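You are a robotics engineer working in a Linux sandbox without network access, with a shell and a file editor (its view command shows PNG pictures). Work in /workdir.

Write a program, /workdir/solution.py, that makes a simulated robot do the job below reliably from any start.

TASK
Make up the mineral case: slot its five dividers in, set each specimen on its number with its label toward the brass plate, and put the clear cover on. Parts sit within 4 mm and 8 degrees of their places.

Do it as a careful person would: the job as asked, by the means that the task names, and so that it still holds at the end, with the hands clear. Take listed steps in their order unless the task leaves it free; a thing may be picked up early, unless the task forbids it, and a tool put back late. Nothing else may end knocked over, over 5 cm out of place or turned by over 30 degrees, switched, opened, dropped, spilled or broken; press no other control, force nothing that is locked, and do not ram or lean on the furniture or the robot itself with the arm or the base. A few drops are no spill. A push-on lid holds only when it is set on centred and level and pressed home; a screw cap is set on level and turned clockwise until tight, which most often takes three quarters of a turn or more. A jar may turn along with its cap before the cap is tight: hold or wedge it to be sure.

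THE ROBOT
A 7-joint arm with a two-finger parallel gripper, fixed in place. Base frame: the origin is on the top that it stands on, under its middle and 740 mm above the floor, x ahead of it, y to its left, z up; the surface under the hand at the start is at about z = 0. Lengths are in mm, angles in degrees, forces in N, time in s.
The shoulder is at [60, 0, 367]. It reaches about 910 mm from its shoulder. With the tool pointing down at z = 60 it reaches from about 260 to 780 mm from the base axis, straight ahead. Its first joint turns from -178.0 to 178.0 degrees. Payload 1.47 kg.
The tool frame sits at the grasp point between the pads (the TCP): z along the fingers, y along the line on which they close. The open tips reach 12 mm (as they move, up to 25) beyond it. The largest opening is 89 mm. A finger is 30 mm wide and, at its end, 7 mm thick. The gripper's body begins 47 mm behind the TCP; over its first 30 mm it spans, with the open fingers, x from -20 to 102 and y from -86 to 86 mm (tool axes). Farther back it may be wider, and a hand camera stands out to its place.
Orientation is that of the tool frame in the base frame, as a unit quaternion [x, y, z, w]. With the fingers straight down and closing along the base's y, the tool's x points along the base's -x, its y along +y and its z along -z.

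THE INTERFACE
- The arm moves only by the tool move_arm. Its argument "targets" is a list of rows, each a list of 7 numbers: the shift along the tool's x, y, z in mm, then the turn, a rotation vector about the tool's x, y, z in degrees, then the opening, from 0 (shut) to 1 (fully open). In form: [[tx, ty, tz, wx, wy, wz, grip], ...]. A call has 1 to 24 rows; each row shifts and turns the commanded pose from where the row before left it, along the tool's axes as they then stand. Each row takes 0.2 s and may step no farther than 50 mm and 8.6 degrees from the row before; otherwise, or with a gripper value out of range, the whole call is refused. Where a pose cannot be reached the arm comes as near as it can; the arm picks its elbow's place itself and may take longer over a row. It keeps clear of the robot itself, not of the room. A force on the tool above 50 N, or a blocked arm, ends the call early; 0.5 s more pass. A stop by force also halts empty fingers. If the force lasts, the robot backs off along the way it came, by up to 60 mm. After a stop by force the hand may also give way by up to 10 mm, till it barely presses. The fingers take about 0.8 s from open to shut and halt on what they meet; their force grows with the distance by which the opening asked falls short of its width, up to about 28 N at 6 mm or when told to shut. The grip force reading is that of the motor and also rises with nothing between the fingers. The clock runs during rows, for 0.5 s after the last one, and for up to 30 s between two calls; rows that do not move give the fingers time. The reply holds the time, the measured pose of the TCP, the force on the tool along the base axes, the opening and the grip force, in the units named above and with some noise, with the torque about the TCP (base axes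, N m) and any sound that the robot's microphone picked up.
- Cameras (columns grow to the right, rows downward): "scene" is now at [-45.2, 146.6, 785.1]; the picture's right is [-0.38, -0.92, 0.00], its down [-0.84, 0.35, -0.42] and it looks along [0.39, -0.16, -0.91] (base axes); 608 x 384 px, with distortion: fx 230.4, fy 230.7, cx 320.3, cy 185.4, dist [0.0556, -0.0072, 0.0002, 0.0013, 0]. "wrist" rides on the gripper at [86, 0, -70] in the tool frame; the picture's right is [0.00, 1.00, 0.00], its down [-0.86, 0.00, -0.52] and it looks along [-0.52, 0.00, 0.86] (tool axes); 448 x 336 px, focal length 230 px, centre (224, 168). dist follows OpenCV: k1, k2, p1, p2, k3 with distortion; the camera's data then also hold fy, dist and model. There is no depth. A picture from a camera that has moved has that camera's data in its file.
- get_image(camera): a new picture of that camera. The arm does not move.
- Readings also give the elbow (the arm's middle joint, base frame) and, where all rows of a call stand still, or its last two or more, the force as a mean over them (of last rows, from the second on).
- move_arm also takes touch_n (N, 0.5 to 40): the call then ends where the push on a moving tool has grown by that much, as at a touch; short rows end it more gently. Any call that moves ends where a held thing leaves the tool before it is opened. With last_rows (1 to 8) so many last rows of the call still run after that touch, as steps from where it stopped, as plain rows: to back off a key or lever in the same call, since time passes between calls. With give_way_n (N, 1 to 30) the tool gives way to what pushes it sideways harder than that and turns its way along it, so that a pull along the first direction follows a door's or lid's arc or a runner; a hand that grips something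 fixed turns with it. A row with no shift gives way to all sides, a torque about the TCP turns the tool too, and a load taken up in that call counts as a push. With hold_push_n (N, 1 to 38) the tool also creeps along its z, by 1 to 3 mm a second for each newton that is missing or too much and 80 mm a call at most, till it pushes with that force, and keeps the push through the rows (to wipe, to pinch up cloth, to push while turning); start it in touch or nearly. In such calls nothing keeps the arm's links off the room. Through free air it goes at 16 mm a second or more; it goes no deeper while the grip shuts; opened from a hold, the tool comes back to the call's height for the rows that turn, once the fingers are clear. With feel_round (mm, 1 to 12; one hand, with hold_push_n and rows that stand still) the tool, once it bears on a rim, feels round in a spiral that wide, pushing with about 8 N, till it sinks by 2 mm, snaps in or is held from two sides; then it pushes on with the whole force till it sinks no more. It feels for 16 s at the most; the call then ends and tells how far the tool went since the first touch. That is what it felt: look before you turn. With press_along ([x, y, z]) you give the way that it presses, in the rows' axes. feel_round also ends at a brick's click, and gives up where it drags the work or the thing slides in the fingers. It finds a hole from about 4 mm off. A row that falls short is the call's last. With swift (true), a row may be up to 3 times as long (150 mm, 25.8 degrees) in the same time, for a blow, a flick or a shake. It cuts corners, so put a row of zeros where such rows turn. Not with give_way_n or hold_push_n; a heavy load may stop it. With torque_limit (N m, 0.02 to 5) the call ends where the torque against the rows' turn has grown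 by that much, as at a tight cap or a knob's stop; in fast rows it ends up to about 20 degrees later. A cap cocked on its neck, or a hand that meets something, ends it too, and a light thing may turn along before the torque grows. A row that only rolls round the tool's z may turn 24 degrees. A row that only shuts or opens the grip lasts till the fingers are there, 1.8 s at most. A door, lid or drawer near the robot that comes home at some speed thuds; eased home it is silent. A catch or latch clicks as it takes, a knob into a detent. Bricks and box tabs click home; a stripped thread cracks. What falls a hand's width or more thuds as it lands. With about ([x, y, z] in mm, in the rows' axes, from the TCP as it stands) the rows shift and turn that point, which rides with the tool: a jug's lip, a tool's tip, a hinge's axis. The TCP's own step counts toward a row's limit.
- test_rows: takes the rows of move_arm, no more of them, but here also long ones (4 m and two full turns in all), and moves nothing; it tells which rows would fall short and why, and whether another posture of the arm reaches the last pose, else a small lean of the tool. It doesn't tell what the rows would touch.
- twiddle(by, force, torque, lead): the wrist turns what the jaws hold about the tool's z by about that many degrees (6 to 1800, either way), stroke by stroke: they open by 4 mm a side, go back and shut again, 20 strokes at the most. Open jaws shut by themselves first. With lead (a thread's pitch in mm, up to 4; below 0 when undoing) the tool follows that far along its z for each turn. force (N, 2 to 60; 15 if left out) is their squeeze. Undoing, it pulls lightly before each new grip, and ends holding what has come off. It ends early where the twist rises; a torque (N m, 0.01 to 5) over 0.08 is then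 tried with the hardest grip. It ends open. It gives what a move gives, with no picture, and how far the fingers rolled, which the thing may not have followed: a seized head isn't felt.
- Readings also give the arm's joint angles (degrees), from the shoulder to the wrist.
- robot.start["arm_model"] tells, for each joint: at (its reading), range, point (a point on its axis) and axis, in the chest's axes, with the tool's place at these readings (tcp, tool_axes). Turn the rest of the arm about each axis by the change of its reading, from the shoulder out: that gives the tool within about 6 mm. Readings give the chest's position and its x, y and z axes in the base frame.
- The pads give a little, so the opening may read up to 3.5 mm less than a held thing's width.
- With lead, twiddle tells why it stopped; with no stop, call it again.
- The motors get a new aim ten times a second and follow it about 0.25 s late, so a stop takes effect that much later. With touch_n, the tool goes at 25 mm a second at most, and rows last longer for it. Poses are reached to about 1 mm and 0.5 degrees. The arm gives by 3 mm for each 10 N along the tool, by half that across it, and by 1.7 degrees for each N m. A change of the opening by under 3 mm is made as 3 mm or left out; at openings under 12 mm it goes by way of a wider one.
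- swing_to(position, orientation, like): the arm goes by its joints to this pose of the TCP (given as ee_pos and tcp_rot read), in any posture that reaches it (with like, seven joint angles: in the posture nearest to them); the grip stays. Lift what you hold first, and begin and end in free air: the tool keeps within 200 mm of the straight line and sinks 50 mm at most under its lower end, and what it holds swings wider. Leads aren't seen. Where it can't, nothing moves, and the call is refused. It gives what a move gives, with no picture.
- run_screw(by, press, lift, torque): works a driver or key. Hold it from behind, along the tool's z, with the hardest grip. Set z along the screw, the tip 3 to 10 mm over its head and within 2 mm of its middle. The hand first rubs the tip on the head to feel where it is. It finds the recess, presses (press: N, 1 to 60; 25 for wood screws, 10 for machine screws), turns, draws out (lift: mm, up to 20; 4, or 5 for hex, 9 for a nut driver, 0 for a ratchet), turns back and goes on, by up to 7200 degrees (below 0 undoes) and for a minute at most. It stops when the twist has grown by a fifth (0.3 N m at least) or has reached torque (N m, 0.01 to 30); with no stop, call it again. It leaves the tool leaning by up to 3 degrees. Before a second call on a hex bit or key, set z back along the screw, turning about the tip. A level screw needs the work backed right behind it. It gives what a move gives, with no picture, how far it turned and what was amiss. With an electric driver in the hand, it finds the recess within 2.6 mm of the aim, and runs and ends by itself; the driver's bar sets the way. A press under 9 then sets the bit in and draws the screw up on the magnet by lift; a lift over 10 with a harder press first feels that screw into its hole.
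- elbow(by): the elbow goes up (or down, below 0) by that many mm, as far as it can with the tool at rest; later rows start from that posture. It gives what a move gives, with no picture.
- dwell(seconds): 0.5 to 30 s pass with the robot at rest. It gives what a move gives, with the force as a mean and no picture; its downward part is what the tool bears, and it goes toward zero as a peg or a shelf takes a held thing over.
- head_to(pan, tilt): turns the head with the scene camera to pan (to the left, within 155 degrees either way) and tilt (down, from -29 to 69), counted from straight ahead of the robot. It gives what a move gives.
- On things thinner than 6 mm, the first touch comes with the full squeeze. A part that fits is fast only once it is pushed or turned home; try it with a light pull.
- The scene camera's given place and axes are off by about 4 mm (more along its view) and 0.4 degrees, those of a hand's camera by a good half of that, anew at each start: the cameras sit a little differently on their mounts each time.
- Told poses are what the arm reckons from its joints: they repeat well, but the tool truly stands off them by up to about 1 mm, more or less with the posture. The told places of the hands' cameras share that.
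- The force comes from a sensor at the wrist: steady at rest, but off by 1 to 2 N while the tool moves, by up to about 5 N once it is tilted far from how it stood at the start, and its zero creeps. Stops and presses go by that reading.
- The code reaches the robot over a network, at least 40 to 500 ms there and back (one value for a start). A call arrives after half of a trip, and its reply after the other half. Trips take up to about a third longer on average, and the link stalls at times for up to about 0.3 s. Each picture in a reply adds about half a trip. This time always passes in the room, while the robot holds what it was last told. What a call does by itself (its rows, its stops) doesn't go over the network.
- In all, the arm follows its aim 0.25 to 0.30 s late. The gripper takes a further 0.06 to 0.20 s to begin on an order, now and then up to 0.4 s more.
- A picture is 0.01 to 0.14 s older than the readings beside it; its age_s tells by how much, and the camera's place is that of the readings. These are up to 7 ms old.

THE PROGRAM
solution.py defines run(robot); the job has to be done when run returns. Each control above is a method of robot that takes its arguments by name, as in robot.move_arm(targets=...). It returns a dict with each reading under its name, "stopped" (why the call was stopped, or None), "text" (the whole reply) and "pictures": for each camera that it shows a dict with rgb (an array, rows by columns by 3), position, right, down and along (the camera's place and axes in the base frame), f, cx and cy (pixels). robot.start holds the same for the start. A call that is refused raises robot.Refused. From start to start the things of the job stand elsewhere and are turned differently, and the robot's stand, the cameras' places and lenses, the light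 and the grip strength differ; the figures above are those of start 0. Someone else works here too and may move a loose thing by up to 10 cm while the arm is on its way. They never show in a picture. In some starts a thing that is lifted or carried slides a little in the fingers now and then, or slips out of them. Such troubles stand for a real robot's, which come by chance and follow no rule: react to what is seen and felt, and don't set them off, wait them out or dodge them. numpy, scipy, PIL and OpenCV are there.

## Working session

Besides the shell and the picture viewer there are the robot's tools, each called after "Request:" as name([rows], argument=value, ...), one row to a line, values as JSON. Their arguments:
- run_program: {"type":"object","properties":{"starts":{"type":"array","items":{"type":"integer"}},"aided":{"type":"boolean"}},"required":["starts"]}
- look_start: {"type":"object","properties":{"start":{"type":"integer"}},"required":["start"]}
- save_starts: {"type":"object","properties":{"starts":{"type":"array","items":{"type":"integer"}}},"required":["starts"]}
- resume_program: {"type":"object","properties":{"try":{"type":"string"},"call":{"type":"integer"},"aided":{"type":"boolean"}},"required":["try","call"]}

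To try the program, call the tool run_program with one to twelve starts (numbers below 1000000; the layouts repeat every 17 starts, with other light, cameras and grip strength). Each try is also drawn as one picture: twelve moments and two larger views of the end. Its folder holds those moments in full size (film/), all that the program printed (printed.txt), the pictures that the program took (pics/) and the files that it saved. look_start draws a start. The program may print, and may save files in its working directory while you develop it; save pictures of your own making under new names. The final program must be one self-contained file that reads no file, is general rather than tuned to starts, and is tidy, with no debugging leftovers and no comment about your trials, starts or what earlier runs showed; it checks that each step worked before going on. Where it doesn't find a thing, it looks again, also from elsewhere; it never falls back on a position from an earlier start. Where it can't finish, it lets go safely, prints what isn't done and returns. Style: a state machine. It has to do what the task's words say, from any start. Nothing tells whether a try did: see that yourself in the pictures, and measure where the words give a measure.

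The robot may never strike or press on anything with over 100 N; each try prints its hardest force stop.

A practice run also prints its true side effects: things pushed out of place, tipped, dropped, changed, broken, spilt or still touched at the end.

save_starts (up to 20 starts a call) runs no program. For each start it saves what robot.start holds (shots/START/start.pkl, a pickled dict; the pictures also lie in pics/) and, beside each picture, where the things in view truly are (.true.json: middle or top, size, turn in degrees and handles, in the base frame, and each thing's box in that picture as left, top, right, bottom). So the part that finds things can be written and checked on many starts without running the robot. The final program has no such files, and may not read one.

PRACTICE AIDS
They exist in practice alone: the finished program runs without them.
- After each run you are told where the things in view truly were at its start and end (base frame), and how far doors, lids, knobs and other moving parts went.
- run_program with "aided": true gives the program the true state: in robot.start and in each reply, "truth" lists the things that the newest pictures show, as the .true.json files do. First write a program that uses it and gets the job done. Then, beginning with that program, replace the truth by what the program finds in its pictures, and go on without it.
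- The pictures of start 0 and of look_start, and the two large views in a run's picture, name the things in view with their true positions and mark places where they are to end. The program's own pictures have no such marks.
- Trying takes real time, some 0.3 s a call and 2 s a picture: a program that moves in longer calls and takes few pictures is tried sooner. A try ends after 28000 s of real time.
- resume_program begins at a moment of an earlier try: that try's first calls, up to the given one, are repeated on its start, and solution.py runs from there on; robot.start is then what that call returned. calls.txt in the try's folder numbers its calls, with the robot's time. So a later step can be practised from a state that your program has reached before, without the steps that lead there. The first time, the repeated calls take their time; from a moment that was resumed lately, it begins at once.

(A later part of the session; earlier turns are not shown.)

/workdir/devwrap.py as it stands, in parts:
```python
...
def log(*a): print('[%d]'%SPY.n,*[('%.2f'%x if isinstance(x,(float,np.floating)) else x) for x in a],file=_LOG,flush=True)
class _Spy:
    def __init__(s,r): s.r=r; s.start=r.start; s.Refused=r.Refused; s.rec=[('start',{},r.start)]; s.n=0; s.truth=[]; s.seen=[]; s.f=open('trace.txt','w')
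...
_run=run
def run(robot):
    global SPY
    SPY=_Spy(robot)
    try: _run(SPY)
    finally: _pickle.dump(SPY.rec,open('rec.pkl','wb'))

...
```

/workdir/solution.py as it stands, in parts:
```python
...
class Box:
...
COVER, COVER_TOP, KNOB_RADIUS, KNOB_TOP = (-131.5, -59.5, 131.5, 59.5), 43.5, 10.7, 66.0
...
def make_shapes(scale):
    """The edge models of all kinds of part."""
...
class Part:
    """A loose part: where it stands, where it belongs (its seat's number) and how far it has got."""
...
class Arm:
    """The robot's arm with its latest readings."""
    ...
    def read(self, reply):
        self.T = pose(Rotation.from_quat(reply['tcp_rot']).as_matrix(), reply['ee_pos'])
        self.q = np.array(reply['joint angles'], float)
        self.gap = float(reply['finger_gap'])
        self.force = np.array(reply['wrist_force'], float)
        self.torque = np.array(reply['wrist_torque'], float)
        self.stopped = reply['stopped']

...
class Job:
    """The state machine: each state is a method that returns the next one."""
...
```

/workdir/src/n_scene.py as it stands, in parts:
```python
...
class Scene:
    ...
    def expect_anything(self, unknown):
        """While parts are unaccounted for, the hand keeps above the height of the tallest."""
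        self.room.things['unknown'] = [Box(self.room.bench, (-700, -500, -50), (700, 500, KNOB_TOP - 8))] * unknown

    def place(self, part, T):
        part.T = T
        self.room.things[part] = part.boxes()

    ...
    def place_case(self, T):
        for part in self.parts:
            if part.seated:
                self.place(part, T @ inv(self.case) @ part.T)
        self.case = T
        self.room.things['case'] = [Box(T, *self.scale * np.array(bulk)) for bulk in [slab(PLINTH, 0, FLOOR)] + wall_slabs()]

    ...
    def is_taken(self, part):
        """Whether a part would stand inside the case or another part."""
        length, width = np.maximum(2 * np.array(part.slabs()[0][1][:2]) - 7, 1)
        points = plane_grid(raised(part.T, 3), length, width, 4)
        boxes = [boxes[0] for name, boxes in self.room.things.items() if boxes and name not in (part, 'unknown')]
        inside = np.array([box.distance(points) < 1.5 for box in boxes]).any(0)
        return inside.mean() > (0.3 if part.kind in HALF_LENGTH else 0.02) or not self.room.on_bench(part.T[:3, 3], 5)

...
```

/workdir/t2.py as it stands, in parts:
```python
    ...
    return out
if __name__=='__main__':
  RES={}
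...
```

Request:
run_program(starts=[35,37], aided=true)

```text
start 35: the program crashed; ended at 103 s after 52 calls; force stops 0; side effects: none; picture: runs/014_start35/film.png
truly, at the start (base frame, mm): mineral case middle [257.0, -208.0, 2.0], turned -89.0 degrees; short divider middle [420.0, -83.0, 2.0], turned -15.0 degrees; short divider middle [432.0, -183.0, 2.0], turned 1.0 degrees; short divider middle [424.0, -261.0, 2.0], turned -2.0 degrees; short divider middle [435.0, -303.0, 2.0], turned 1.0 degrees; long divider middle [355.0, -215.0, 2.0], turned -89.0 degrees; talc specimen middle [168.0, -421.0, 11.0], turned -14.0 degrees; gypsum specimen middle [371.0, 131.0, 11.0], turned 92.0 degrees; calcite specimen middle [173.0, -570.0, 10.0], turned -110.0 degrees; fluorite specimen middle [341.0, 322.0, 10.0], turned 69.0 degrees; apatite specimen middle [200.0, 17.0, 11.0], turned 176.0 degrees; feldspar specimen middle [393.0, -376.0, 11.0], turned 83.0 degrees; quartz specimen middle [382.0, 25.0, 12.0], turned 62.0 degrees; topaz specimen middle [416.0, 238.0, 12.0], turned 140.0 degrees; corundum specimen middle [300.0, 1.0, 11.0], turned -78.0 degrees; diamond specimen middle [517.0, 71.0, 9.0], turned -5.0 degrees
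truly, at the end (base frame, mm): mineral case middle [257.0, -208.0, 2.0], turned -89.0 degrees; short divider middle [420.0, -83.0, 2.0], turned -15.0 degrees; short divider middle [432.0, -183.0, 2.0], turned 1.0 degrees; short divider middle [424.0, -261.0, 2.0], turned -2.0 degrees; short divider middle [435.0, -303.0, 2.0], turned 1.0 degrees; long divider middle [355.0, -215.0, 2.0], turned -89.0 degrees; talc specimen middle [168.0, -421.0, 11.0], turned -14.0 degrees; gypsum specimen middle [371.0, 131.0, 11.0], turned 92.0 degrees; calcite specimen middle [173.0, -570.0, 10.0], turned -110.0 degrees; fluorite specimen middle [341.0, 322.0, 10.0], turned 69.0 degrees; apatite specimen middle [200.0, 17.0, 11.0], turned 176.0 degrees; feldspar specimen middle [393.0, -376.0, 11.0], turned 83.0 degrees; quartz specimen middle [382.0, 25.0, 12.0], turned 62.0 degrees; topaz specimen middle [416.0, 238.0, 12.0], turned 140.0 degrees; corundum specimen middle [300.0, 1.0, 11.0], turned -78.0 degrees; diamond specimen middle [517.0, 71.0, 9.0], turned -5.0 degrees
Traceback (most recent call last):
  File "solution.py", line 1727, in run
    try: _run(SPY)
         ~~~~^^^^^
  File "solution.py", line 1704, in run
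    Job(robot).run()
    ~~~~~~~~~~~~~~^^
  File "solution.py", line 1546, in run
    state = state()
  File "solution.py", line 1565, in feel_table
    for spot in free_spots(room, Part('specimen', None), self.scene.case)[:4]:
                ~~~~~~~~~~^^^^^^^^^^^^^^^^^^^^^^^^^^^^^^^^^^^^^^^^^^^^^^^
  File "solution.py", line 1145, in free_spots
    spare = np.minimum(spare, boxes[0].distance(grid))
                              ~~~~~^^^
IndexError: list index out of range

start 37: the program crashed; ended at 100 s after 55 calls; force stops 0; side effects: none; picture: runs/014_start37/film.png
truly, at the start (base frame, mm): mineral case middle [267.0, 138.0, 3.0], turned -101.0 degrees; short divider middle [433.0, 280.0, 3.0], turned -42.0 degrees; short divider middle [445.0, 91.0, 3.0], turned -14.0 degrees; short divider middle [481.0, 157.0, 3.0], turned -26.0 degrees; short divider middle [425.0, -63.0, 3.0], turned -13.0 degrees; long divider middle [367.0, 111.0, 3.0], turned -102.0 degrees; talc specimen middle [323.0, -94.0, 12.0], turned 119.0 degrees; gypsum specimen middle [507.0, 583.0, 12.0], turned 155.0 degrees; fluorite specimen middle [543.0, 292.0, 10.0], turned 113.0 degrees; apatite specimen middle [271.0, 384.0, 12.0], turned -4.0 degrees; feldspar specimen middle [249.0, -57.0, 12.0], turned -116.0 degrees; quartz specimen middle [165.0, 349.0, 13.0], turned -11.0 degrees; topaz specimen middle [349.0, 457.0, 12.0], turned 95.0 degrees; corundum specimen middle [522.0, 217.0, 11.0], turned 19.0 degrees; diamond specimen middle [492.0, 429.0, 10.0], turned 105.0 degrees; case cover middle [369.0, -297.0, 26.0], turned -113.0 degrees
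truly, at the end (base frame, mm): mineral case middle [267.0, 138.0, 3.0], turned -101.0 degrees; short divider middle [433.0, 280.0, 3.0], turned -42.0 degrees; short divider middle [445.0, 91.0, 3.0], turned -14.0 degrees; short divider middle [481.0, 157.0, 3.0], turned -26.0 degrees; short divider middle [425.0, -63.0, 3.0], turned -13.0 degrees; long divider middle [367.0, 111.0, 3.0], turned -102.0 degrees; gypsum specimen middle [507.0, 583.0, 12.0], turned 155.0 degrees; fluorite specimen middle [543.0, 292.0, 10.0], turned 113.0 degrees; apatite specimen middle [271.0, 384.0, 12.0], turned -4.0 degrees; quartz specimen middle [165.0, 349.0, 13.0], turned -11.0 degrees; topaz specimen middle [349.0, 457.0, 12.0], turned 95.0 degrees; corundum specimen middle [522.0, 217.0, 11.0], turned 19.0 degrees; diamond specimen middle [492.0, 429.0, 10.0], turned 105.0 degrees; case cover middle [369.0, -297.0, 26.0], turned -113.0 degrees; mineral leaflet middle [633.0, 35.0, 119.0], turned -103.0 degrees
Traceback (most recent call last):
  File "solution.py", line 1727, in run
    try: _run(SPY)
         ~~~~^^^^^
  File "solution.py", line 1704, in run
    Job(robot).run()
    ~~~~~~~~~~~~~~^^
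  File "solution.py", line 1546, in run
    state = state()
  File "solution.py", line 1565, in feel_table
    for spot in free_spots(room, Part('specimen', None), self.scene.case)[:4]:
                ~~~~~~~~~~^^^^^^^^^^^^^^^^^^^^^^^^^^^^^^^^^^^^^^^^^^^^^^^
  File "solution.py", line 1145, in free_spots
    spare = np.minimum(spare, boxes[0].distance(grid))
                              ~~~~~^^^
IndexError: list index out of range
```

```bash
cd /workdir && python3 - <<'E'
p='src/n_scene.py'; s=open(p).read()
s=s.replace("""        self.room.things['unknown'] = [Box(self.room.bench, (-700, -500, -50), (700, 500, KNOB_TOP - 8))] * unknown
""","""        self.room.things.pop('unknown', None)
        if unknown:
            self.room.things['unknown'] = [Box(self.room.bench, (-700, -500, -50), (700, 500, KNOB_TOP - 8))]
""")
s=s.replace("if boxes and name not in (part, 'unknown')]","if name not in (part, 'unknown')]")
open(p,'w').write(s)
p='devwrap.py'; s=open(p).read()
s=s.replace("""    try: _run(SPY)
""","""    try: _resume(SPY) if _RESUME else _run(SPY)
    except Exception:
        import traceback; log(traceback.format_exc()); print('CRASH')
""")
s+='''
def _resume(robot):
    import base64
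    d=_pickle.loads(base64.b64decode(_RESUME))
    J=Job.__new__(Job); J.arm=arm=Arm(robot); arm.mount=d['mount']; arm.grip=d['grip']
    _fb,_P=find_bench,Picture
    globals()['find_bench']=lambda p:(1,d['bench']); globals()['Picture']=lambda *a,**k:None
    st=robot.start; robot.start=dict(st,pictures=dict(scene=None,wrist=None))
    J.__init__(robot); globals()['find_bench']=_fb; globals()['Picture']=_P
    J.arm.mount=d['mount']; J.arm.grip=d['grip']; S=J.scene; S.room.slack=0; S.room.leaflet.__dict__=d['leaflet']; S.scale=d['scale']; S.shapes=make_shapes(S.scale)
    S.expect_anything(False); S.case=d['case']; S.place_case(d['case'])
    for k,n,T,seated in d['parts']:
        p=Part(k,T); p.number=n; p.seated=seated; S.parts.append(p); S.place(p,T)
    J.run(J.choose)
'''
open(p,'w').write(s)
E
cat > build.py <<'E'
import glob,sys,base64,re
def lib(extra=()):
    return ''.join(open(f).read() for f in sorted(glob.glob('/workdir/src/[a-z]_*.py')))
if __name__=='__main__':
    src=lib(); args=sys.argv[1:]
    if args==['final']:
        src=re.sub(r'(?m)^ *log(_\w+)?\(.*\n','',src)
    else:
        res=[a for a in args if a.endswith('.pkl')]
        src+='\n_RESUME=%r\n'%(base64.b64encode(open(res[0],'rb').read()) if res else None)
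        for f in args:
            if f.endswith('.py'): src+='\n\n'+open(f).read()
    compile(src,'solution','exec')
    open('/workdir/solution.py','w').write(src)
E
python3 build.py devwrap.py; pip list 2>/dev/null | grep -i -E "flake|lint|ruff"; cat runs/014_start3[57]/log.txt
```

```text
[0] STATE survey_room 
[7] STATE survey_case 
[15] cal [-0.7 -0.8 -4.2] [ 262.7 -207.6   -7.3] -89.01 1.0004
[15] STATE survey_parts 
[51] STATE feel_table 
[0] STATE survey_room 
[7] STATE survey_case 
[15] cal [-0.5  1.3 -6.2] [272.5 137.3  -5.7] -101.27 0.9988
[15] STATE survey_parts 
[54] STATE feel_table 
```

Request:
run_program(starts=[35,37], aided=true)

```text
start 35: the program ran to its end; ended at 528 s after 371 calls; force stops 0; side effects: none; picture: runs/015_start35/film.png
truly, at the start (base frame, mm): mineral case middle [257.0, -208.0, 2.0], turned -89.0 degrees; short divider middle [420.0, -83.0, 2.0], turned -15.0 degrees; short divider middle [432.0, -183.0, 2.0], turned 1.0 degrees; short divider middle [424.0, -261.0, 2.0], turned -2.0 degrees; short divider middle [435.0, -303.0, 2.0], turned 1.0 degrees; long divider middle [355.0, -215.0, 2.0], turned -89.0 degrees; talc specimen middle [168.0, -421.0, 11.0], turned -14.0 degrees; gypsum specimen middle [371.0, 131.0, 11.0], turned 92.0 degrees; calcite specimen middle [173.0, -570.0, 10.0], turned -110.0 degrees; fluorite specimen middle [341.0, 322.0, 10.0], turned 69.0 degrees; apatite specimen middle [200.0, 17.0, 11.0], turned 176.0 degrees; feldspar specimen middle [393.0, -376.0, 11.0], turned 83.0 degrees; quartz specimen middle [382.0, 25.0, 12.0], turned 62.0 degrees; topaz specimen middle [416.0, 238.0, 12.0], turned 140.0 degrees; corundum specimen middle [300.0,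 1.0, 11.0], turned -78.0 degrees; diamond specimen middle [517.0, 71.0, 9.0], turned -5.0 degrees
truly, at the end (base frame, mm): mineral case middle [256.0, -207.0, 2.0], turned -89.0 degrees; short divider middle [261.0, -135.0, 8.0], turned 1.0 degrees; short divider middle [262.0, -183.0, 8.0], turned 1.0 degrees; short divider middle [263.0, -231.0, 8.0], turned 1.0 degrees; short divider middle [264.0, -279.0, 8.0], turned 1.0 degrees; long divider middle [263.0, -207.0, 8.0], turned -89.0 degrees; talc specimen middle [285.0, -110.0, 17.0], turned -89.0 degrees; gypsum specimen middle [286.0, -159.0, 17.0], turned -88.0 degrees; calcite specimen middle [287.0, -206.0, 16.0], turned -89.0 degrees; fluorite specimen middle [288.0, -254.0, 16.0], turned -90.0 degrees; apatite specimen middle [289.0, -302.0, 17.0], turned -89.0 degrees; feldspar specimen middle [236.0, -111.0, 17.0], turned -90.0 degrees; quartz specimen middle [239.0, -158.0, 18.0], turned -89.0 degrees; topaz specimen middle [439.0, 304.0, 12.0], turned 139.0 degrees; corundum specimen middle [238.0, -256.0, 17.0], turned -89.0 degrees; diamond specimen middle [240.0, -304.0, 15.0], turned -88.0 degrees

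start 37: the program ran to its end; ended at 471 s after 332 calls; force stops 0; side effects: none; picture: runs/015_start37/film.png
truly, at the start (base frame, mm): mineral case middle [267.0, 138.0, 3.0], turned -101.0 degrees; short divider middle [433.0, 280.0, 3.0], turned -42.0 degrees; short divider middle [445.0, 91.0, 3.0], turned -14.0 degrees; short divider middle [481.0, 157.0, 3.0], turned -26.0 degrees; short divider middle [425.0, -63.0, 3.0], turned -13.0 degrees; long divider middle [367.0, 111.0, 3.0], turned -102.0 degrees; talc specimen middle [323.0, -94.0, 12.0], turned 119.0 degrees; gypsum specimen middle [507.0, 583.0, 12.0], turned 155.0 degrees; fluorite specimen middle [543.0, 292.0, 10.0], turned 113.0 degrees; apatite specimen middle [271.0, 384.0, 12.0], turned -4.0 degrees; feldspar specimen middle [249.0, -57.0, 12.0], turned -116.0 degrees; quartz specimen middle [165.0, 349.0, 13.0], turned -11.0 degrees; topaz specimen middle [349.0, 457.0, 12.0], turned 95.0 degrees; corundum specimen middle [522.0, 217.0, 11.0], turned 19.0 degrees; diamond specimen middle [492.0, 429.0, 10.0], turned 105.0 degrees; case cover middle [369.0, -297.0, 26.0], turned -113.0 degrees
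truly, at the end (base frame, mm): mineral case middle [267.0, 138.0, 3.0], turned -101.0 degrees; talc specimen middle [315.0, 227.0, 18.0], turned -101.0 degrees; apatite specimen middle [278.0, 38.0, 18.0], turned -102.0 degrees; topaz specimen middle [345.0, 457.0, 12.0], turned 97.0 degrees; corundum specimen middle [522.0, 217.0, 11.0], turned 19.0 degrees; diamond specimen middle [492.0, 429.0, 10.0], turned 105.0 degrees; case cover middle [369.0, -297.0, 26.0], turned -113.0 degrees
CRASH
```

```bash
cd /workdir; grep -v STATE runs/015_start35/log.txt | cut -c1-175
```

```text
[15] cal [-0.5 -0.7 -4.3] [ 262.7 -207.6   -7.3] -89.07 1.0005
[55] felt -7.20 seen -7.31 [-0.1 -0.3  0.6] 18.00
[56] cal [-0.5 -0.6 -4.3] [ 262.7 -207.6   -7.2] -89.07 1.0005
[56]   a long divider [ 354.9 -215.1   -7.2] -88.90 1 [-0.1 -0.1 -0.2  0.1  0.   0. ]
[56]   specimen 6 (feldspar) [ 392.6 -375.7   -7.2] 82.90 1 [-0.4  0.3  0.3 -0.1  0.   0. ]
[56]   specimen 1 (talc) [ 167.7 -421.1   -7.2] -14.50 1 [-0.3 -0.1  0.3 -0.5  0.   0. ]
[56]   specimen 3 (calcite) [ 171.8 -570.2   -7.2] -109.90 1 [-1.2 -0.2 -0.2  0.1  0.   0. ]
[56]   specimen 5 (apatite) [199.9  18.1  -7.2] 175.80 1 [-0.1  1.1  0.3 -0.2  0.   0. ]
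[56]   specimen 9 (corundum) [300.1   1.5  -7.2] -77.70 1 [ 0.1  0.5 -0.2  0.3  0.   0. ]
[56]   specimen 7 (quartz) [382.   24.8  -7.2] 61.50 1 [ 0.  -0.2  0.3 -0.5  0.   0. ]
[56]   specimen 10 (diamond) [517.   70.5  -7.2] -5.30 1 [ 0.  -0.5  0.8 -0.3  0.   0. ]
[56]   specimen 2 (gypsum) [371.7 130.6  -7.2] 91.90 1 [ 0.7 -0.4  0.3 -0.1  0.   0. ]
[56]   specimen 8 (topaz) [416.6 238.7  -7.2] 139.70 1 [ 0.6  0.7 -0.2 -0.3  0.   0. ]
[56]   specimen 4 (fluorite) [341.6 322.2  -7.2] 68.60 1 [ 0.6  0.2 -0.2 -0.4  0.   0. ]
[56]   the cover [ 492.9 -524.2   -7.2] -5.50 2 None
[56]   a short divider [ 433.8 -303.1   -7.2] 1.10 1 [-1.2 -0.1 -0.2  0.1  0.   0. ]
[56]   a short divider [ 422.6 -260.8   -7.2] -2.20 1 [-1.4  0.2 -0.2 -0.2  0.   0. ]
[56]   a short divider [ 431.1 -183.1   -7.2] 1.10 1 [-0.9 -0.1 -0.2  0.1  0.   0. ]
[56]   a short divider [419.5 -82.8  -7.2] -14.80 1 [-0.5  0.2 -0.2  0.2  0.   0. ]
[56] plan a short divider ((0, 0), 180, -10, 8) 3.34 True
[59] standoff 0.74 31 [ 1.  -0.5 -0.1 -0.  -0.   0.1] [ 0.3 -0.5 -0.2  0.3  0.   0. ]
[62] closed 2.90 3.00 [-0.1  0.   0.7] [1.1 0.4 0.7]
[63]   on table 0.79 10 [ 0.1 -0.5 -0.   0.   0.  -0.2]
[63]   hold 0.81 8 [ 0.1  0.3 -0.1  0.6 -0.2  0.4] doubt [0.4 0.3 0.9 0.7 0.7 0.4] err [ 0.3 -0.8 -0.1 -0.1  0.5  1. ]
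[65]   hold 0.66 8 [ 0.2  0.3 -0.   0.5  0.2  0.2] doubt [0.4 0.3 0.9 0.8 0.7 0.4] err [ 0.3 -1.   0.1 -0.6  0.6  1. ]
[67]   hold 0.67 8 [0.4 0.4 0.  0.5 0.2 0.3] doubt [0.4 0.3 0.9 0.8 0.7 0.4] err [ 0.5 -0.2 -0.6 -0.3  0.7  1. ]
[67]   case 0.67 118 [1.2 1.8 1.2 0.  0.  0. ] [0.1 0.1 0.1 0.  0.  0. ]
[70]   hold 0.63 8 [-0.4  0.1 -0.2  0.1  0.1  0.1] doubt [0.4 0.3 0.9 0.8 0.7 0.4] err [ 0.3  0.   0.2 -0.1  0.1  0. ]
[70]   case 0.73 76 [ 1.5  1.7  1.5 -0.  -0.  -0. ] [0.1 0.1 0.1 0.  0.  0. ]
[71]   down True [-0.7 -0.8  0.8] [ 0.1  0.2 -0.1] [ 1. -2. -2.]
[72]   hold 0.81 6 [-0.1  0.1 -0.1  0.3  0.  -0.2] doubt [0.7 0.3 0.9 0.9 1.2 0.4] err [ 0.7 -0.4 -0.1  0.2  0.1  0. ]
[75]   after 0.66 27 [-0.9 -0.5 -0.   0.  -0.   0.1] [ 0.6 -0.1 -1.   0.   0.   0. ]
[75] plan a short divider ((0, 0), 180, 0, 8) 1.49 True
[78] standoff 0.80 29 [ 1.1 -0.8  0.  -0.   0.  -0.1] [ 0.3 -0.9 -0.2  0.1  0.   0. ]
[81] closed 2.90 3.00 [ 0.2 -0.2  0.4] [ 0.3  0.2 -0.1]
[82]   on table 0.76 10 [-0.  -0.1  0.   0.   0.   0. ]
[82]   hold 0.78 10 [ 0.   0.  -0.3  0.2 -0.3  0. ] doubt [0.4 0.3 0.9 0.6 0.7 0.4] err [ 0.3 -0.9  0.1  0.   0.4  0. ]
[84]   hold 0.53 8 [-0.1  0.1 -0.   0.3 -0.3  0.1] doubt [0.4 0.3 0.9 0.7 0.8 0.4] err [ 0.6 -0.7 -0.2 -0.1  0.4  0. ]
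[86]   hold 0.88 10 [ 0.1  0.3  0.1  0.3 -0.5  0.2] doubt [0.4 0.3 0.9 0.6 0.7 0.4] err [-0.4  0.3 -0.4 -0.1  0.5  0. ]
[86]   case 0.65 118 [-0.2  0.8  0.3 -0.   0.   0.2] [0.1 0.  0.1 0.  0.  0. ]
[89]   hold 0.54 8 [-0.3 -0.2 -0.1  0.   0.2 -0.1] doubt [0.4 0.3 0.9 0.8 0.7 0.4] err [ 0.5 -0.1 -0.3  0.1  0.3  1. ]
[89]   case 0.61 106 [ 0.   0.5  0.1 -0.  -0.   0.2] [0.1 0.  0.1 0.  0.  0. ]
[90]   down True [-0.5  0.   0.9] [ 0.3 -0.5 -0.3] [-2.  3. -2.]
[91]   hold 0.78 7 [ 0.1 -0.2 -0.1 -0.3  0.3  0. ] doubt [0.6 0.3 0.9 0.9 1.3 0.4] err [ 0.9 -0.4 -0.  -0.1  0.5  0. ]
[94]   after 0.55 27 [-0.5  0.3  0.   0.   0.   0.3] [ 0.7 -0.4 -1.   0.2  0.   0. ]
[94] plan a short divider ((0, 0), 180, 0, 8) 0.74 True
[97] standoff 0.82 31 [ 0.9 -0.4 -0.   0.   0.  -0.1] [-0.4 -0.2 -0.2 -0.3  0.   0. ]
[100] closed 2.90 3.00 [ 0.4 -0.1  0.3] [-1.2 -0.3  0.9]
[101]   on table 0.79 10 [ 0.1 -0.  -0.  -0.   0.  -0.3]
[101]   hold 0.80 10 [-0.   0.1 -0.1 -0.4 -0.4  0.2] doubt [0.4 0.3 0.9 0.6 0.7 0.4] err [ 0.5 -1.3 -0.1 -0.5  0.6  0. ]
[103]   hold 0.80 10 [ 0.1  0.1 -0.1 -0.3 -0.2  0.3] doubt [0.4 0.3 0.9 0.6 0.7 0.4] err [ 0.2 -0.7  0.2  0.   1.   1. ]
[105]   hold 0.89 10 [-0.  -0.1 -0.  -0.3 -0.2  0.1] doubt [0.4 0.3 0.9 0.6 0.7 0.4] err [-0.5 -0.9 -0.4 -0.4  0.3  0. ]
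[105]   case 0.63 116 [-0.3  0.6  0.5 -0.  -0.   0.3] [0.1 0.1 0.1 0.  0.  0. ]
[108]   hold 0.62 10 [-0.1 -0.1 -0.2  0.1 -0.   0.1] doubt [0.4 0.3 0.9 0.6 0.7 0.4] err [ 0.6 -0.7 -0.2 -0.4  0.3  0. ]
[108]   case 0.61 105 [-0.   0.8  0.2 -0.  -0.   0.3] [0.1 0.1 0.1 0.  0.  0. ]
[109]   down True [-0.8 -0.1  0.8] [0.3 0.1 0.3] [-6.  7.  0.]
[110]   hold 0.87 7 [ 0.3 -0.  -0.1 -0.3  0.2  0.3] doubt [0.6 0.3 0.9 0.9 1.3 0.4] err [ 0.5 -0.8 -0.1 -0.5  0.4  0. ]
[113]   after 0.51 27 [-0.7  0.2 -0.  -0.   0.  -0.2] [ 0.4 -0.4 -1.  -0.2  0.   0. ]
[113] plan a short divider ((0, 0), 180, 0, 8) 0.74 True
[116] standoff 0.82 31 [ 0.9 -0.6  0.   0.   0.   0. ] [-0.3 -0.7 -0.2  0.1  0.   0. ]
[119] closed 2.90 3.00 [ 0.  -1.   0.8] [-0.9 -0.3 -1. ]
[120]   on table 0.81 10 [ 0.1  0.4  0.  -0.  -0.  -0.2]
[120]   hold 0.83 10 [ 0.1 -0.2 -0.  -0.6  0.1 -0.1] doubt [0.4 0.3 0.9 0.6 0.7 0.4] err [-0.2 -0.6 -0.2  0.2  0.6  1. ]
[122]   hold 0.78 10 [ 0.3 -0.3 -0.1  0.1  0.3 -0.2] doubt [0.4 0.3 0.9 0.6 0.7 0.4] err [ 0.9 -0.8  0.2  0.3  0.3  1. ]
[124]   hold 0.90 10 [ 0.1  0.1  0.1 -0.4 -0.   0.1] doubt [0.4 0.3 0.9 0.6 0.7 0.4] err [ 0.7 -0.4 -0.3 -0.1  0.6  1. ]
[124]   case 0.67 112 [-0.9  1.7  1.6  0.   0.   0.1] [0.1 0.1 0.1 0.  0.  0. ]
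[127]   hold 0.67 10 [-0.1 -0.5 -0.2 -0.1  0.4 -0.3] doubt [0.4 0.3 0.9 0.6 0.7 0.4] err [ 1.  -1.1  0.4  0.2  0.5  0. ]
[127]   case 0.64 101 [ 0.2 -1.5 -1.4  0.   0.   0.1] [0.1 0.1 0.1 0.  0.  0. ]
[128]   down True [-0.3  0.1  0.4] [ 0.1 -0.4  0.1] [ 4.  2. -1.]
[129]   hold 0.81 7 [ 0.  -0.4 -0.1  0.2  0.2 -0.4] doubt [0.6 0.3 0.9 0.9 1.3 0.4] err [ 0.5 -0.2 -0.5  0.3  0.5  1. ]
[132]   after 0.65 28 [-0.5  0.7  0.1 -0.   0.   0.1] [ 0.3 -1.  -1.   0.   0.   0. ]
[132] plan a long divider ((0, 0), 0, 0, 8) 0.97 True
[135] standoff 0.87 42 [-0.  -0.4  0.   0.   0.  -0. ] [-0.5 -0.1 -0.2  0.1  0.   0. ]
[138] closed 2.90 3.00 [0.2 0.1 0.9] [-0.3  0.3  0.5]
[139]   on table 0.88 14 [-0.   0.3  0.  -0.   0.  -0.1]
[139]   hold 0.89 14 [ 0.  -0.  -0.4 -0.   0.5 -0. ] doubt [1.  0.2 0.9 1.  0.9 0.1] err [-0.1 -0.   0.2 -0.1  0.5  0. ]
[141]   hold 0.53 14 [ 0.   0.  -0.1 -0.   0.1  0.1] doubt [1.  0.2 0.9 1.  0.9 0.1] err [-0.2 -0.1  0.4 -0.   0.1  0. ]
[143]   hold 0.63 14 [ 0.   0.1 -0.3  0.   0.3 -0. ] doubt [1.  0.2 0.9 1.  0.9 0.1] err [-0.2  0.4  0.2 -0.   0.1  0. ]
[143]   case 0.70 105 [ 0.2 -0.3 -1.5 -0.   0.  -0. ] [0.3 0.  0.1 0.  0.  0. ]
[146]   hold 0.55 14 [ 0.  -0.3 -0.2 -0.1  0.3  0.2] doubt [1.  0.2 0.9 1.  0.9 0.1] err [-0.6 -0.7  0.5 -0.   0.5  0. ]
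[146]   case 0.72 85 [ 0.4 -0.4 -1.6 -0.  -0.  -0. ] [0.2 0.  0.1 0.  0.  0. ]
[147]   down True [-0.  -0.3  8.8] [-0.6  0.2  0.5] [-1. -3. 10.]
[148]   hold 0.73 14 [-0.   0.  -0.3  0.   0.2  0.1] doubt [1.  0.2 0.9 1.  0.9 0.1] err [ 0.4 -0.6  1.  -0.3  0.4  0. ]
[151]   after 0.74 40 [ 0.  -0.5  0.   0.   0.   0. ] [ 0.2 -0.6 -1.  -0.   0.   0. ]
[151] plan specimen 1 (talc) ((0, 5.0), 270, -10, 15.0) 2.44 True
[154] standoff 0.78 44 [-0.4  0.4 -0.1 -0.   0.  -0.1] [-0.6  0.3  0.3 -0.6  0.   0. ]
[157] closed 25.90 24 [0.3 0.1 0.2] [-0.7  0.5  0. ]
[158]   on table 0.58 18 [ 1.3 -0.   0.1  0.   0.  -0.2]
[158]   hold 0.65 18 [ 1.4  0.1 -0.8 -0.  -5.1 -0.2] doubt [0.3 0.3 0.6 1.5 0.8 0.8] err [-0.   0.9  1.1 -0.6  5.1  0. ]
[160]   hold 0.63 18 [-0.6  0.2 -0.3 -0.5  2.6  0.1] doubt [0.4 0.2 0.6 1.4 1.  1. ] err [-0.4 -0.7  0.3 -0.9  2.2  0. ]
[162]   hold 0.76 18 [ 0.4 -0.1 -0.  -0.7 -1.5 -0.8] doubt [0.4 0.2 0.6 1.4 0.8 1. ] err [ 1.2 -0.2  0.  -0.2  1.5  0. ]
[162]   case 0.73 82 [-0.   1.8  1.4  0.   0.   0. ] [0.1 0.1 0.2 0.  0.  0.1]
[165]   hold 0.80 18 [ 0.9 -0.2 -1.   0.3 -4.   0.4] doubt [0.4 0.3 0.6 1.4 0.7 0.8] err [ 1.8  0.2  1.6 -0.6  4.1  1. ]
[165]   case 0.70 51 [ 0.4  2.5  1.5 -0.   0.   0. ] [0.1 0.2 0.2 0.  0.  0.1]
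[166]   down True [-0.7  0.7  0.7] [-0.3  0.1  0.6] [-6.  2.  0.]
[167]   hold 0.00 0 [0. 0. 0. 0. 0. 0.] doubt [1. 1. 1. 2. 2. 2.] err [ 0.9 -0.6  0.2  0.3  0.4  0. ]
[170]   after 0.58 33 [ 1.5 -0.3  0.4 -0.  -0.   0.5] [-0.2 -2.7 -0.5  0.4  0.   0. ]
[170] plan specimen 2 (gypsum) ((0, 5.0), 180, -10, 15.0) 1.90 True
[173] standoff 0.82 54 [ 0.6 -0.1  0.  -0.   0.  -0.3] [ 0.8  0.2  0.3 -0.3  0.   0. ]
[176] closed 14.40 14 [0.4 0.1 0.7] [ 0.6 -0.5  0. ]
[177]   on table 0.66 27 [-0.5  0.3 -0.2 -0.   0.  -0.4]
[177]   hold 0.81 28 [ 1.   0.1 -0.6  0.4 -4.4  0.1] doubt [0.3 0.2 0.5 1.  0.7 0.6] err [ 0.6  0.3  0.7 -0.9  4.4  0. ]
[179]   hold 0.73 28 [ 1.   0.3 -0.6  0.5 -3.8  0.4] doubt [0.3 0.2 0.5 1.  0.7 0.6] err [ 0.7  0.8  0.1 -1.1  4.3  0. ]
[181]   hold 0.68 28 [-0.3 -0.  -0.2  0.3 -0.6  0.5] doubt [0.4 0.2 0.5 1.  0.9 0.6] err [ 0.3 -0.7  1.  -1.7  0.6  0. ]
[181]   case 0.77 72 [-2.4 -0.6 -1.1  0.   0.   0.1] [0.3 0.1 0.1 0.  0.  0.1]
[184]   hold 0.57 28 [ 0.   0.4  1.4 -0.5 -1.1  0.1] doubt [0.3 0.2 0.6 1.  0.8 0.6] err [-0.6 -0.7 -1.4 -1.   1.5  1. ]
[184]   case 0.75 65 [-2.1 -0.7 -1.1  0.  -0.   0.1] [0.3 0.  0.1 0.  0.  0.1]
[185]   down True [0.2 0.9 1.1] [-0.4  0.1  0.8] [-1.  0. -2.]
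[186]   hold 0.47 4 [-0.   0.2 -0.1 -0.3  0.   0.1] doubt [1.  0.7 1.  1.8 2.  1.6] err [ 0.6 -0.4  0.6 -1.2  0.2  1. ]
[189]   after 0.59 34 [-1.5 -0.2 -0.  -0.   0.   1.2] [-0.3  1.3 -0.5  0.1  0.   0. ]
[189] plan specimen 3 (calcite) ((0, 5.0), 180, 0, 15.0) 1.45 True
[192] standoff 0.82 54 [-0.3 -0.1  0.1 -0.   0.  -0.3] [-1.2  0.1 -0.2 -0.1  0.   0. ]
[195] closed 20.50 21 [0.  0.5 0.6] [-0.4  0.1  0.5]
[196]   on table 0.67 24 [ 0.2 -1.1 -0.1 -0.   0.  -0.6]
[196]   hold 0.84 25 [ 0.5  0.  -0.5 -0.4 -3.5 -0.1] doubt [0.3 0.2 0.5 1.2 0.6 0.7] err [-1.4 -0.9  0.3 -0.7  3.6  0. ]
[198]   hold 0.80 25 [ 0.7 -0.7 -0.9 -0.7 -4.  -0.4] doubt [0.3 0.2 0.5 1.2 0.6 0.7] err [-0.9 -0.7  0.8 -0.5  3.3  1. ]
[200]   hold 0.64 24 [-0.4 -0.4  0.   0.3  2.5 -0.6] doubt [0.4 0.2 0.5 1.2 0.7 0.9] err [-0.5 -0.6  0.5  0.4  2.5  0. ]
[200]   case 0.72 83 [-1.  -0.3 -0.8  0.  -0.   0.1] [0.3 0.1 0.1 0.  0.  0. ]
[203]   hold 0.56 25 [ 0.3  0.1  1.4 -0.3 -1.6  1.2] doubt [0.3 0.2 0.5 1.2 0.8 0.8] err [-0.  -0.8 -1.  -1.   1.7  3. ]
[203]   case 0.79 66 [-1.  -0.6 -1.1  0.  -0.   0. ] [0.3 0.1 0.1 0.  0.  0.1]
[204]   down True [ 0.  -0.1  1.9] [0.  0.3 0.6] [-1.  2.  0.]
[205]   hold 0.56 4 [-0.   0.2 -0.1 -0.4 -0.1 -0.6] doubt [1.  0.6 1.  1.8 2.  1.6] err [-0.6 -1.3  0.   0.8  0.5  2. ]
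[208]   after 0.61 32 [ 2.6 -0.5  0.1 -0.   0.  -0.1] [-0.8 -3.9 -1.  -0.2  0.   0. ]
[208] plan specimen 4 (fluorite) ((0, 5.0), 0, -10, 15.0) 3.33 True
[211] standoff 0.78 54 [-0.4 -0.1 -0.  -0.  -0.   0. ] [ 0.5 -0.2 -0.2 -0.3  0.   0. ]
[214] closed 22.00 21 [ 0.3 -0.2  0.3] [-0.4  0.5  0.5]
[215]   on table 0.71 28 [ 0.5  0.1  0.1  0.   0.  -1.2]
[215]   hold 0.82 28 [ 1.7  0.2 -1.4 -0.4 -5.4 -1. ] doubt [0.3 0.2 0.5 1.  0.6 0.5] err [-0.  -0.7  0.8  0.5  5.4  0. ]
[217]   hold 0.83 28 [ 1.5 -0.1 -1.1 -0.6 -5.4 -1. ] doubt [0.3 0.2 0.5 1.  0.6 0.5] err [-0.  -0.2  1.   0.1  5.7  0. ]
[220]   hold 0.73 28 [ 1.7  0.  -0.8 -0.6 -4.9 -1.3] doubt [0.3 0.2 0.5 1.  0.7 0.5] err [ 0.3 -0.4  0.8  0.2  5.   0. ]
[220]   case 0.77 69 [ 1.  -0.3 -1.2  0.   0.   0. ] [0.3 0.1 0.1 0.  0.  0.1]
[223]   hold 0.66 28 [ 0.2 -0.   0.1 -0.8 -0.1 -0.8] doubt [0.3 0.2 0.6 1.  0.7 0.6] err [-0.2 -0.4  0.1  2.   0.7  5. ]
[223]   case 0.79 60 [ 1.  -0.4 -1.4  0.   0.  -0. ] [0.3 0.1 0.1 0.  0.  0.1]
[224]   down True [-0.6 -0.   2.9] [0.  0.3 0.9] [-5.  1. -1.]
[225]   hold 0.67 10 [-0.4 -0.1  0.   0.4 -0.4 -0.2] doubt [0.6 0.5 0.7 1.5 1.7 0.9] err [-0.7 -0.1  1.   0.8  0.8  5. ]
[228]   after 0.61 30 [-0.6 -0.1  0.1  0.  -0.  -1. ] [-0.7 -0.7 -1.  -0.1  0.   0. ]
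[228] plan specimen 5 (apatite) ((0, 5.0), 330, -30, 15.0) 6.63 True
[232] standoff 0.66 51 [-0.2  0.6 -0.3 -0.  -0.   0.5] [0.  0.5 0.3 0.2 0.  0. ]
[235] closed 20.90 19.50 [ 0.1 -0.5  0.9] [-0.1  1.5 -0.1]
[236]   on table 0.60 38 [ 0.8  0.8 -0.3  0.  -0.  -0.3]
[236]   hold 0.64 37 [ 0.1 -0.4  0.  -1.3  0.7 -0. ] doubt [0.2 0.1 0.4 0.4 0.5 0.3] err [ 0.4 -0.2  0.1  0.5  1.3  0. ]
[238]   hold 0.49 37 [-0.3 -0.5  0.3 -0.9  0.1  0.1] doubt [0.2 0.2 0.5 0.5 0.7 0.4] err [ 0.1  0.1 -0.2  0.2  0.9  0. ]
[241]   hold 0.65 37 [ 0.2 -0.4  0.1 -1.4  0.4 -0. ] doubt [0.2 0.1 0.4 0.4 0.5 0.3] err [-1.  -1.3 -0.4 -0.3  1.3  0. ]
[241]   case 0.73 53 [ 1.2 -1.6 -1.3  0.   0.   0.2] [0.2 0.2 0.1 0.  0.  0.1]
[244]   hold 0.55 33 [ 1.4 -0.8 -0.6 -1.4 -1.8 -0.9] doubt [0.2 0.1 0.4 0.4 0.5 0.3] err [-0.8 -0.2  0.3  1.4  2.   1. ]
[244]   case 0.67 33 [-0.2 -0.8 -0.2 -0.   0.  -0. ] [0.5 0.1 0.1 0.  0.  0.1]
[245]   down True [0.  0.1 0.9] [ 0.  -0.1  1.1] [ 5.  2. -3.]
[246]   hold 0.00 0 [0. 0. 0. 0. 0. 0.] doubt [1. 1. 1. 2. 2. 2.] err [-0.7 -1.3  0.4 -0.1  0.3  1. ]
[249]   after 0.66 20 [-2.6  0.4  0.2 -0.   0.   0. ] [-0.4  1.4 -0.5 -0.   0.   0. ]
[249] plan specimen 6 (feldspar) ((0, 5.0), 270, -10, 15.0) 4.73 True
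[252] standoff 0.76 44 [-0.4  0.1  0.  -0.  -0.   0.1] [-0.6 -0.1  0.3  0.   0.   0. ]
[255] closed 24.10 24 [ 0.2 -0.4  0.3] [-0.5 -0.8 -0.1]
[256]   on table 0.69 18 [-0.4 -0.2  0.3  0.  -0.  -0.1]
[256]   hold 0.89 18 [ 1.6  0.  -0.7 -0.  -5.6 -0.1] doubt [0.3 0.3 0.6 1.4 0.7 0.8] err [-1.6 -0.3  1.1  0.   5.6  0. ]
[258]   hold 0.88 18 [ 1.5  0.  -0.7 -0.1 -5.6 -0.1] doubt [0.3 0.3 0.6 1.4 0.7 0.8] err [-1.  -0.7  0.6 -0.   6.1  1. ]
[260]   hold 0.79 18 [ 1.1  0.   0.3 -0.1 -0.7 -0.3] doubt [0.4 0.2 0.6 1.4 0.8 1. ] err [ 0.8 -0.6 -0.1  0.1  0.9  0. ]
[260]   case 0.77 104 [-0.4 -1.5 -1.6  0.   0.   0.1] [0.1 0.1 0.1 0.  0.  0. ]
[263]   hold 0.67 18 [ 0.2 -0.4 -1.1 -0.1 -4.4  0.1] doubt [0.4 0.3 0.6 1.4 0.8 0.8] err [ 1.3 -0.3  1.4  0.2  4.1  1. ]
[263]   case 0.79 81 [-0.4 -1.5 -1.3  0.   0.   0.1] [0.1 0.1 0.1 0.  0.  0. ]
[264]   down True [ 0.2 -0.3  0.2] [ 0.  -0.2  1.7] [2. 2. 0.]
[265]   hold 0.00 0 [0. 0. 0. 0. 0. 0.] doubt [1. 1. 1. 2. 2. 2.] err [ 0.9 -1.1 -0.3  0.8  0.3  0. ]
[268]   after 0.53 23 [ 1.5 -1.9  0.2  0.  -0.   0.5] [-0.8 -2.6 -0.5  1.5  0.   0. ]
[268] plan specimen 7 (quartz) ((0, 5.0), 210, -10, 19.7) 3.19 True
[271] standoff 0.78 55 [ 0.2  0.1 -0.3  0.  -0.  -0.1] [ 0.1  0.1  0.3 -0.6  0.   0. ]
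[274] closed 18.00 17.50 [ 0.3 -0.3  0.5] [-0.3  0.8  0.2]
[275]   on table 0.60 30 [ 0.5 -0.9 -0.3  0.   0.  -0.2]
[275]   hold 0.70 29 [ 0.5  0.9 -0.5  2.7 -2.   0.3] doubt [0.3 0.2 0.6 0.8 0.6 0.4] err [ 0.6  0.3  0.6 -1.6  3.2  0. ]
[277]   hold 0.65 29 [ 0.5  1.2 -0.5  2.9 -2.6  0.4] doubt [0.3 0.3 0.6 0.9 0.7 0.4] err [ 1.2  0.4  0.1 -1.8  3.1  1. ]
[279]   hold 0.59 29 [ 0.1  1.5 -0.3  2.3 -2.6 -0.2] doubt [0.3 0.2 0.6 0.8 0.8 0.4] err [-0.4 -0.6 -0.1 -0.2  3.4  0. ]
[279]   case 0.83 56 [-0.7 -0.9 -1.4  0.   0.   0. ] [0.2 0.1 0.1 0.  0.  0.1]
[282]   hold 0.50 29 [-0.3 -0.  -0.2  1.2  0.1  1.3] doubt [0.4 0.2 0.7 0.8 0.8 0.5] err [-1.  -0.6  0.2 -1.5  1.   3. ]
[282]   case 0.83 58 [-0.3 -0.9 -1.2  0.   0.  -0. ] [0.2 0.  0.1 0.  0.  0.1]
[283]   down True [-0.6  0.3  1.8] [ 0.2 -0.1  0.1] [-1.  3.  1.]
[284]   hold 0.55 12 [-1.3 -0.8 -0.7  0.5  0.5 -0.9] doubt [0.6 0.5 0.8 1.4 1.8 1. ] err [-0.6  0.   1.  -0.3  0.7  3. ]
[287]   after 0.59 20 [ 1.1  0.2  0.  -0.  -0.   1. ] [-0.9 -3.1 -0.5  1.   0.   0. ]
[287] plan specimen 8 (topaz) ((0, 5.0), 90, 10, 19.7) 3.38 True
[290] standoff 0.70 54 [-0.6 -0.7  0.1 -0.  -0.   0.1] [ 1.5  0.9 -0.2 -0.1  0.   0. ]
[293] closed 0.00 24 [ 0.4 -0.2  0. ] [ 0.5 -0.9 -0. ]
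[294]   on table 0.02 44 [ 0.3 -0.4  0.   0.   0.  -0.5]
[294]   hold 0.01 44 [ 0.4 -0.5  0.2  0.4  0.   0.7] doubt [0.6 0.6 0.7 1.5 1.5 1.3] err [-21.7 -64.4  -0.3   0.2   0.6   0. ]
[296]   hold 0.02 44 [-0.3 -0.2 -0.4  0.7 -0.5 -0.9] doubt [0.6 0.6 0.8 1.4 1.3 1.2] err [-21.8 -66.5  58.1   1.7   0.7   0. ]
[299]   hold 0.27 44 [-0.9  0.3  2.2 -2.1 -7.1 -1.5] doubt [0.5 0.5 0.5 1.3 0.9 0.7] err [-198.7 -511.3   55.6  133.     7.5    0. ]
[299]   case 0.66 91 [-0.4 -0.  -0.8  0.   0.  -0.1] [0.1 0.  0.2 0.  0.  0. ]
[302]   hold 0.24 45 [ 0.9  1.   0.7  0.9 -2.   0.4] doubt [0.4 0.4 0.4 1.2 0.9 0.6] err [-200.6 -510.6   25.5  131.8    2.2    0. ]
[302]   case 0.66 91 [-0.4  0.1 -0.6 -0.  -0.   0. ] [0.1 0.  0.1 0.  0.  0. ]
[303]   down False [-0.5  0.6 -1.6] [-0.2  0.2  0.1] [-4. -4.  0.]
[304]   hold 0.11 20 [ 1.2 -1.   1.8  1.3  0.3  0.2] doubt [0.6 0.6 0.6 1.5 1.6 1.1] err [-201.4 -512.9    1.8  131.9    0.9    0. ]
[307]   after 0.25 36 [-1.8  0.1  0.   0.  -0.   0.9] [-200.3 -510.2    5.   132.8    0.     0. ]
[307] plan specimen 9 (corundum) ((0, 5.0), 270, -10, 15.0) 1.93 True
[310] standoff 0.74 43 [ 0.5  0.8  0.2 -0.  -0.  -0.1] [ 0.9  0.2 -0.2  0.2  0.   0. ]
[313] closed 21.60 20 [0.3 0.  0.3] [-0.2 -0.1 -0.6]
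[314]   on table 0.61 19 [-0.2 -0.3  0.2  0.  -0.  -0.2]
[314]   hold 0.86 20 [ 1.6  0.1 -0.5 -0.1 -5.3 -0.4] doubt [0.3 0.2 0.5 1.4 0.7 0.8] err [ 1.6 -0.6  0.5  0.4  5.3  0. ]
[316]   hold 0.83 20 [ 1.1  0.3 -0.6 -0.1 -5.4 -0.4] doubt [0.3 0.2 0.5 1.4 0.7 0.8] err [ 0.9  0.5  0.7 -0.1  5.9  1. ]
[318]   hold 0.77 20 [ 1.4  0.2 -0.   0.2 -3.  -0.3] doubt [0.3 0.2 0.5 1.4 0.7 0.9] err [ 0.3 -0.7  0.5 -0.6  3.2  0. ]
[318]   case 0.76 88 [ 0.1 -1.2 -1.4  0.   0.   0. ] [0.2 0.  0.1 0.  0.  0. ]
[321]   hold 0.79 20 [ 0.3 -0.3 -1.2  0.2 -2.4 -0.1] doubt [0.3 0.2 0.5 1.4 0.7 0.9] err [ 0.8 -0.   1.8 -0.2  2.2  3. ]
[321]   case 0.74 71 [ 0.  -1.3 -1.2  0.  -0.   0.1] [0.2 0.  0.1 0.  0.  0. ]
[322]   down True [ 0.3 -0.6  1.8] [ 0.7  0.  -0.5] [5. 1. 1.]
[323]   hold 0.00 0 [0. 0. 0. 0. 0. 0.] doubt [1. 1. 1. 2. 2. 2.] err [ 0.8 -0.3 -0.2 -0.1  0.1  1. ]
[326]   after 0.34 21 [-1.7 -3.1 -0.   0.   0.  -1.1] [-1.7  1.6 -1.  -1.2  0.   0. ]
[326] plan specimen 10 (diamond) ((0, 5.0), 270, 0, 15.0) 1.65 True
[330] standoff 0.76 49 [ 0.5  0.5  0.2 -0.   0.  -0.4] [ 0.6 -0.1  0.8 -0.7  0.   0. ]
[333] closed 28.10 24 [ 0.6 -0.1  0.3] [ 0.6 -0.   0.7]
[334]   on table 0.66 12 [ 0.5 -0.   0.  -0.   0.   0.1]
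[334]   hold 0.82 12 [ 0.9  0.4  0.  -0.3 -4.  -0.3] doubt [0.4 0.4 0.7 1.6 0.8 1. ] err [ 1.1  0.5  1.2 -0.4  4.   0. ]
[336]   hold 0.78 12 [-0.5 -0.1 -0.4  0.1  3.2  0.1] doubt [0.5 0.4 0.6 1.5 0.9 1.2] err [ 0.2 -0.5 -0.  -0.7  2.5  1. ]
[338]   hold 0.88 12 [ 0.8  0.3 -0.4 -0.2 -4.6 -0.2] doubt [0.4 0.4 0.7 1.6 0.8 1. ] err [ 0.8 -0.4  0.8  0.2  4.7  0. ]
[338]   case 0.73 63 [-0.5 -0.8 -1.   0.   0.  -0.2] [0.1 0.1 0.2 0.  0.  0.1]
[341]   hold 0.88 12 [ 0.3 -0.4 -0.5  0.3 -1.1  0.1] doubt [0.5 0.4 0.7 1.6 0.8 1.1] err [ 1.3 -0.3  1.7  0.2  1.3  4. ]
[341]   case 0.71 69 [-0.6 -0.5 -0.9 -0.   0.   0.1] [0.1 0.1 0.1 0.  0.  0.1]
[342]   down True [ 0.6 -0.1  2.7] [ 0.2  0.1 -0.1] [-2.  4. -2.]
[343]   hold 0.00 0 [0. 0. 0. 0. 0. 0.] doubt [1. 1. 1. 2. 2. 2.] err [ 1.1 -0.6  0.6 -0.3  0.2  2. ]
[346]   after 0.53 21 [-1.8 -1.8 -0.2  0.   0.   0.2] [-1.6  1.7 -0.  -0.9  0.   0. ]
[346] plan the cover ((0, 0), 180, 10, 46.5) 2.20 True
[349] standoff 0.69 34 [-0.  -0.2 -0.3 -0.   0.   0.3] None
[352] closed 22.00 21.40 [0.  0.1 0.6] [ 0.3 -0.8 -0.3]
[353]   on table 0.65 24 [ 1.   0.6  0.2 -0.  -0.   0.1]
[353]   hold 0.70 24 [-0.7 -0.   0.4 -0.6 -0.3  0.1] doubt [0.2 0.3 0.1 0.5 0.2 0.1] err None
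[355]   hold 0.61 24 [-0.6 -0.   0.1 -0.6 -0.5  0.2] doubt [0.2 0.3 0.1 0.5 0.2 0.1] err None
[361]   hold 0.66 24 [-0.3  0.6  0.5  0.2  0.5  0.2] doubt [0.2 0.4 0.1 0.5 0.2 0.1] err None
[361]   case 0.00 0 [0. 0. 0. 0. 0. 0.] [1.5 1.5 0.5 0.  0.  0.5]
[364]   hold 0.87 22 [ 0.9 -0.6 -0.9  0.2  0.4 -0.2] doubt [0.2 0.4 0.1 0.5 0.2 0.1] err None
[364]   case 0.00 0 [0. 0. 0. 0. 0. 0.] [1.5 1.5 0.5 0.  0.  0.5]
[365]   down True [ 0.3 -0.4  0.5] [ 0.   0.  -0.3] [-1.  0.  0.]
[366]   hold 0.84 22 [ 1.2 -0.5 -0.9  0.1  0.3  0.1] doubt [0.2 0.4 0.1 0.5 0.2 0.1] err None
[369]   after 0.86 35 [0.3 0.2 0.2 0.  0.  0.2] None
```

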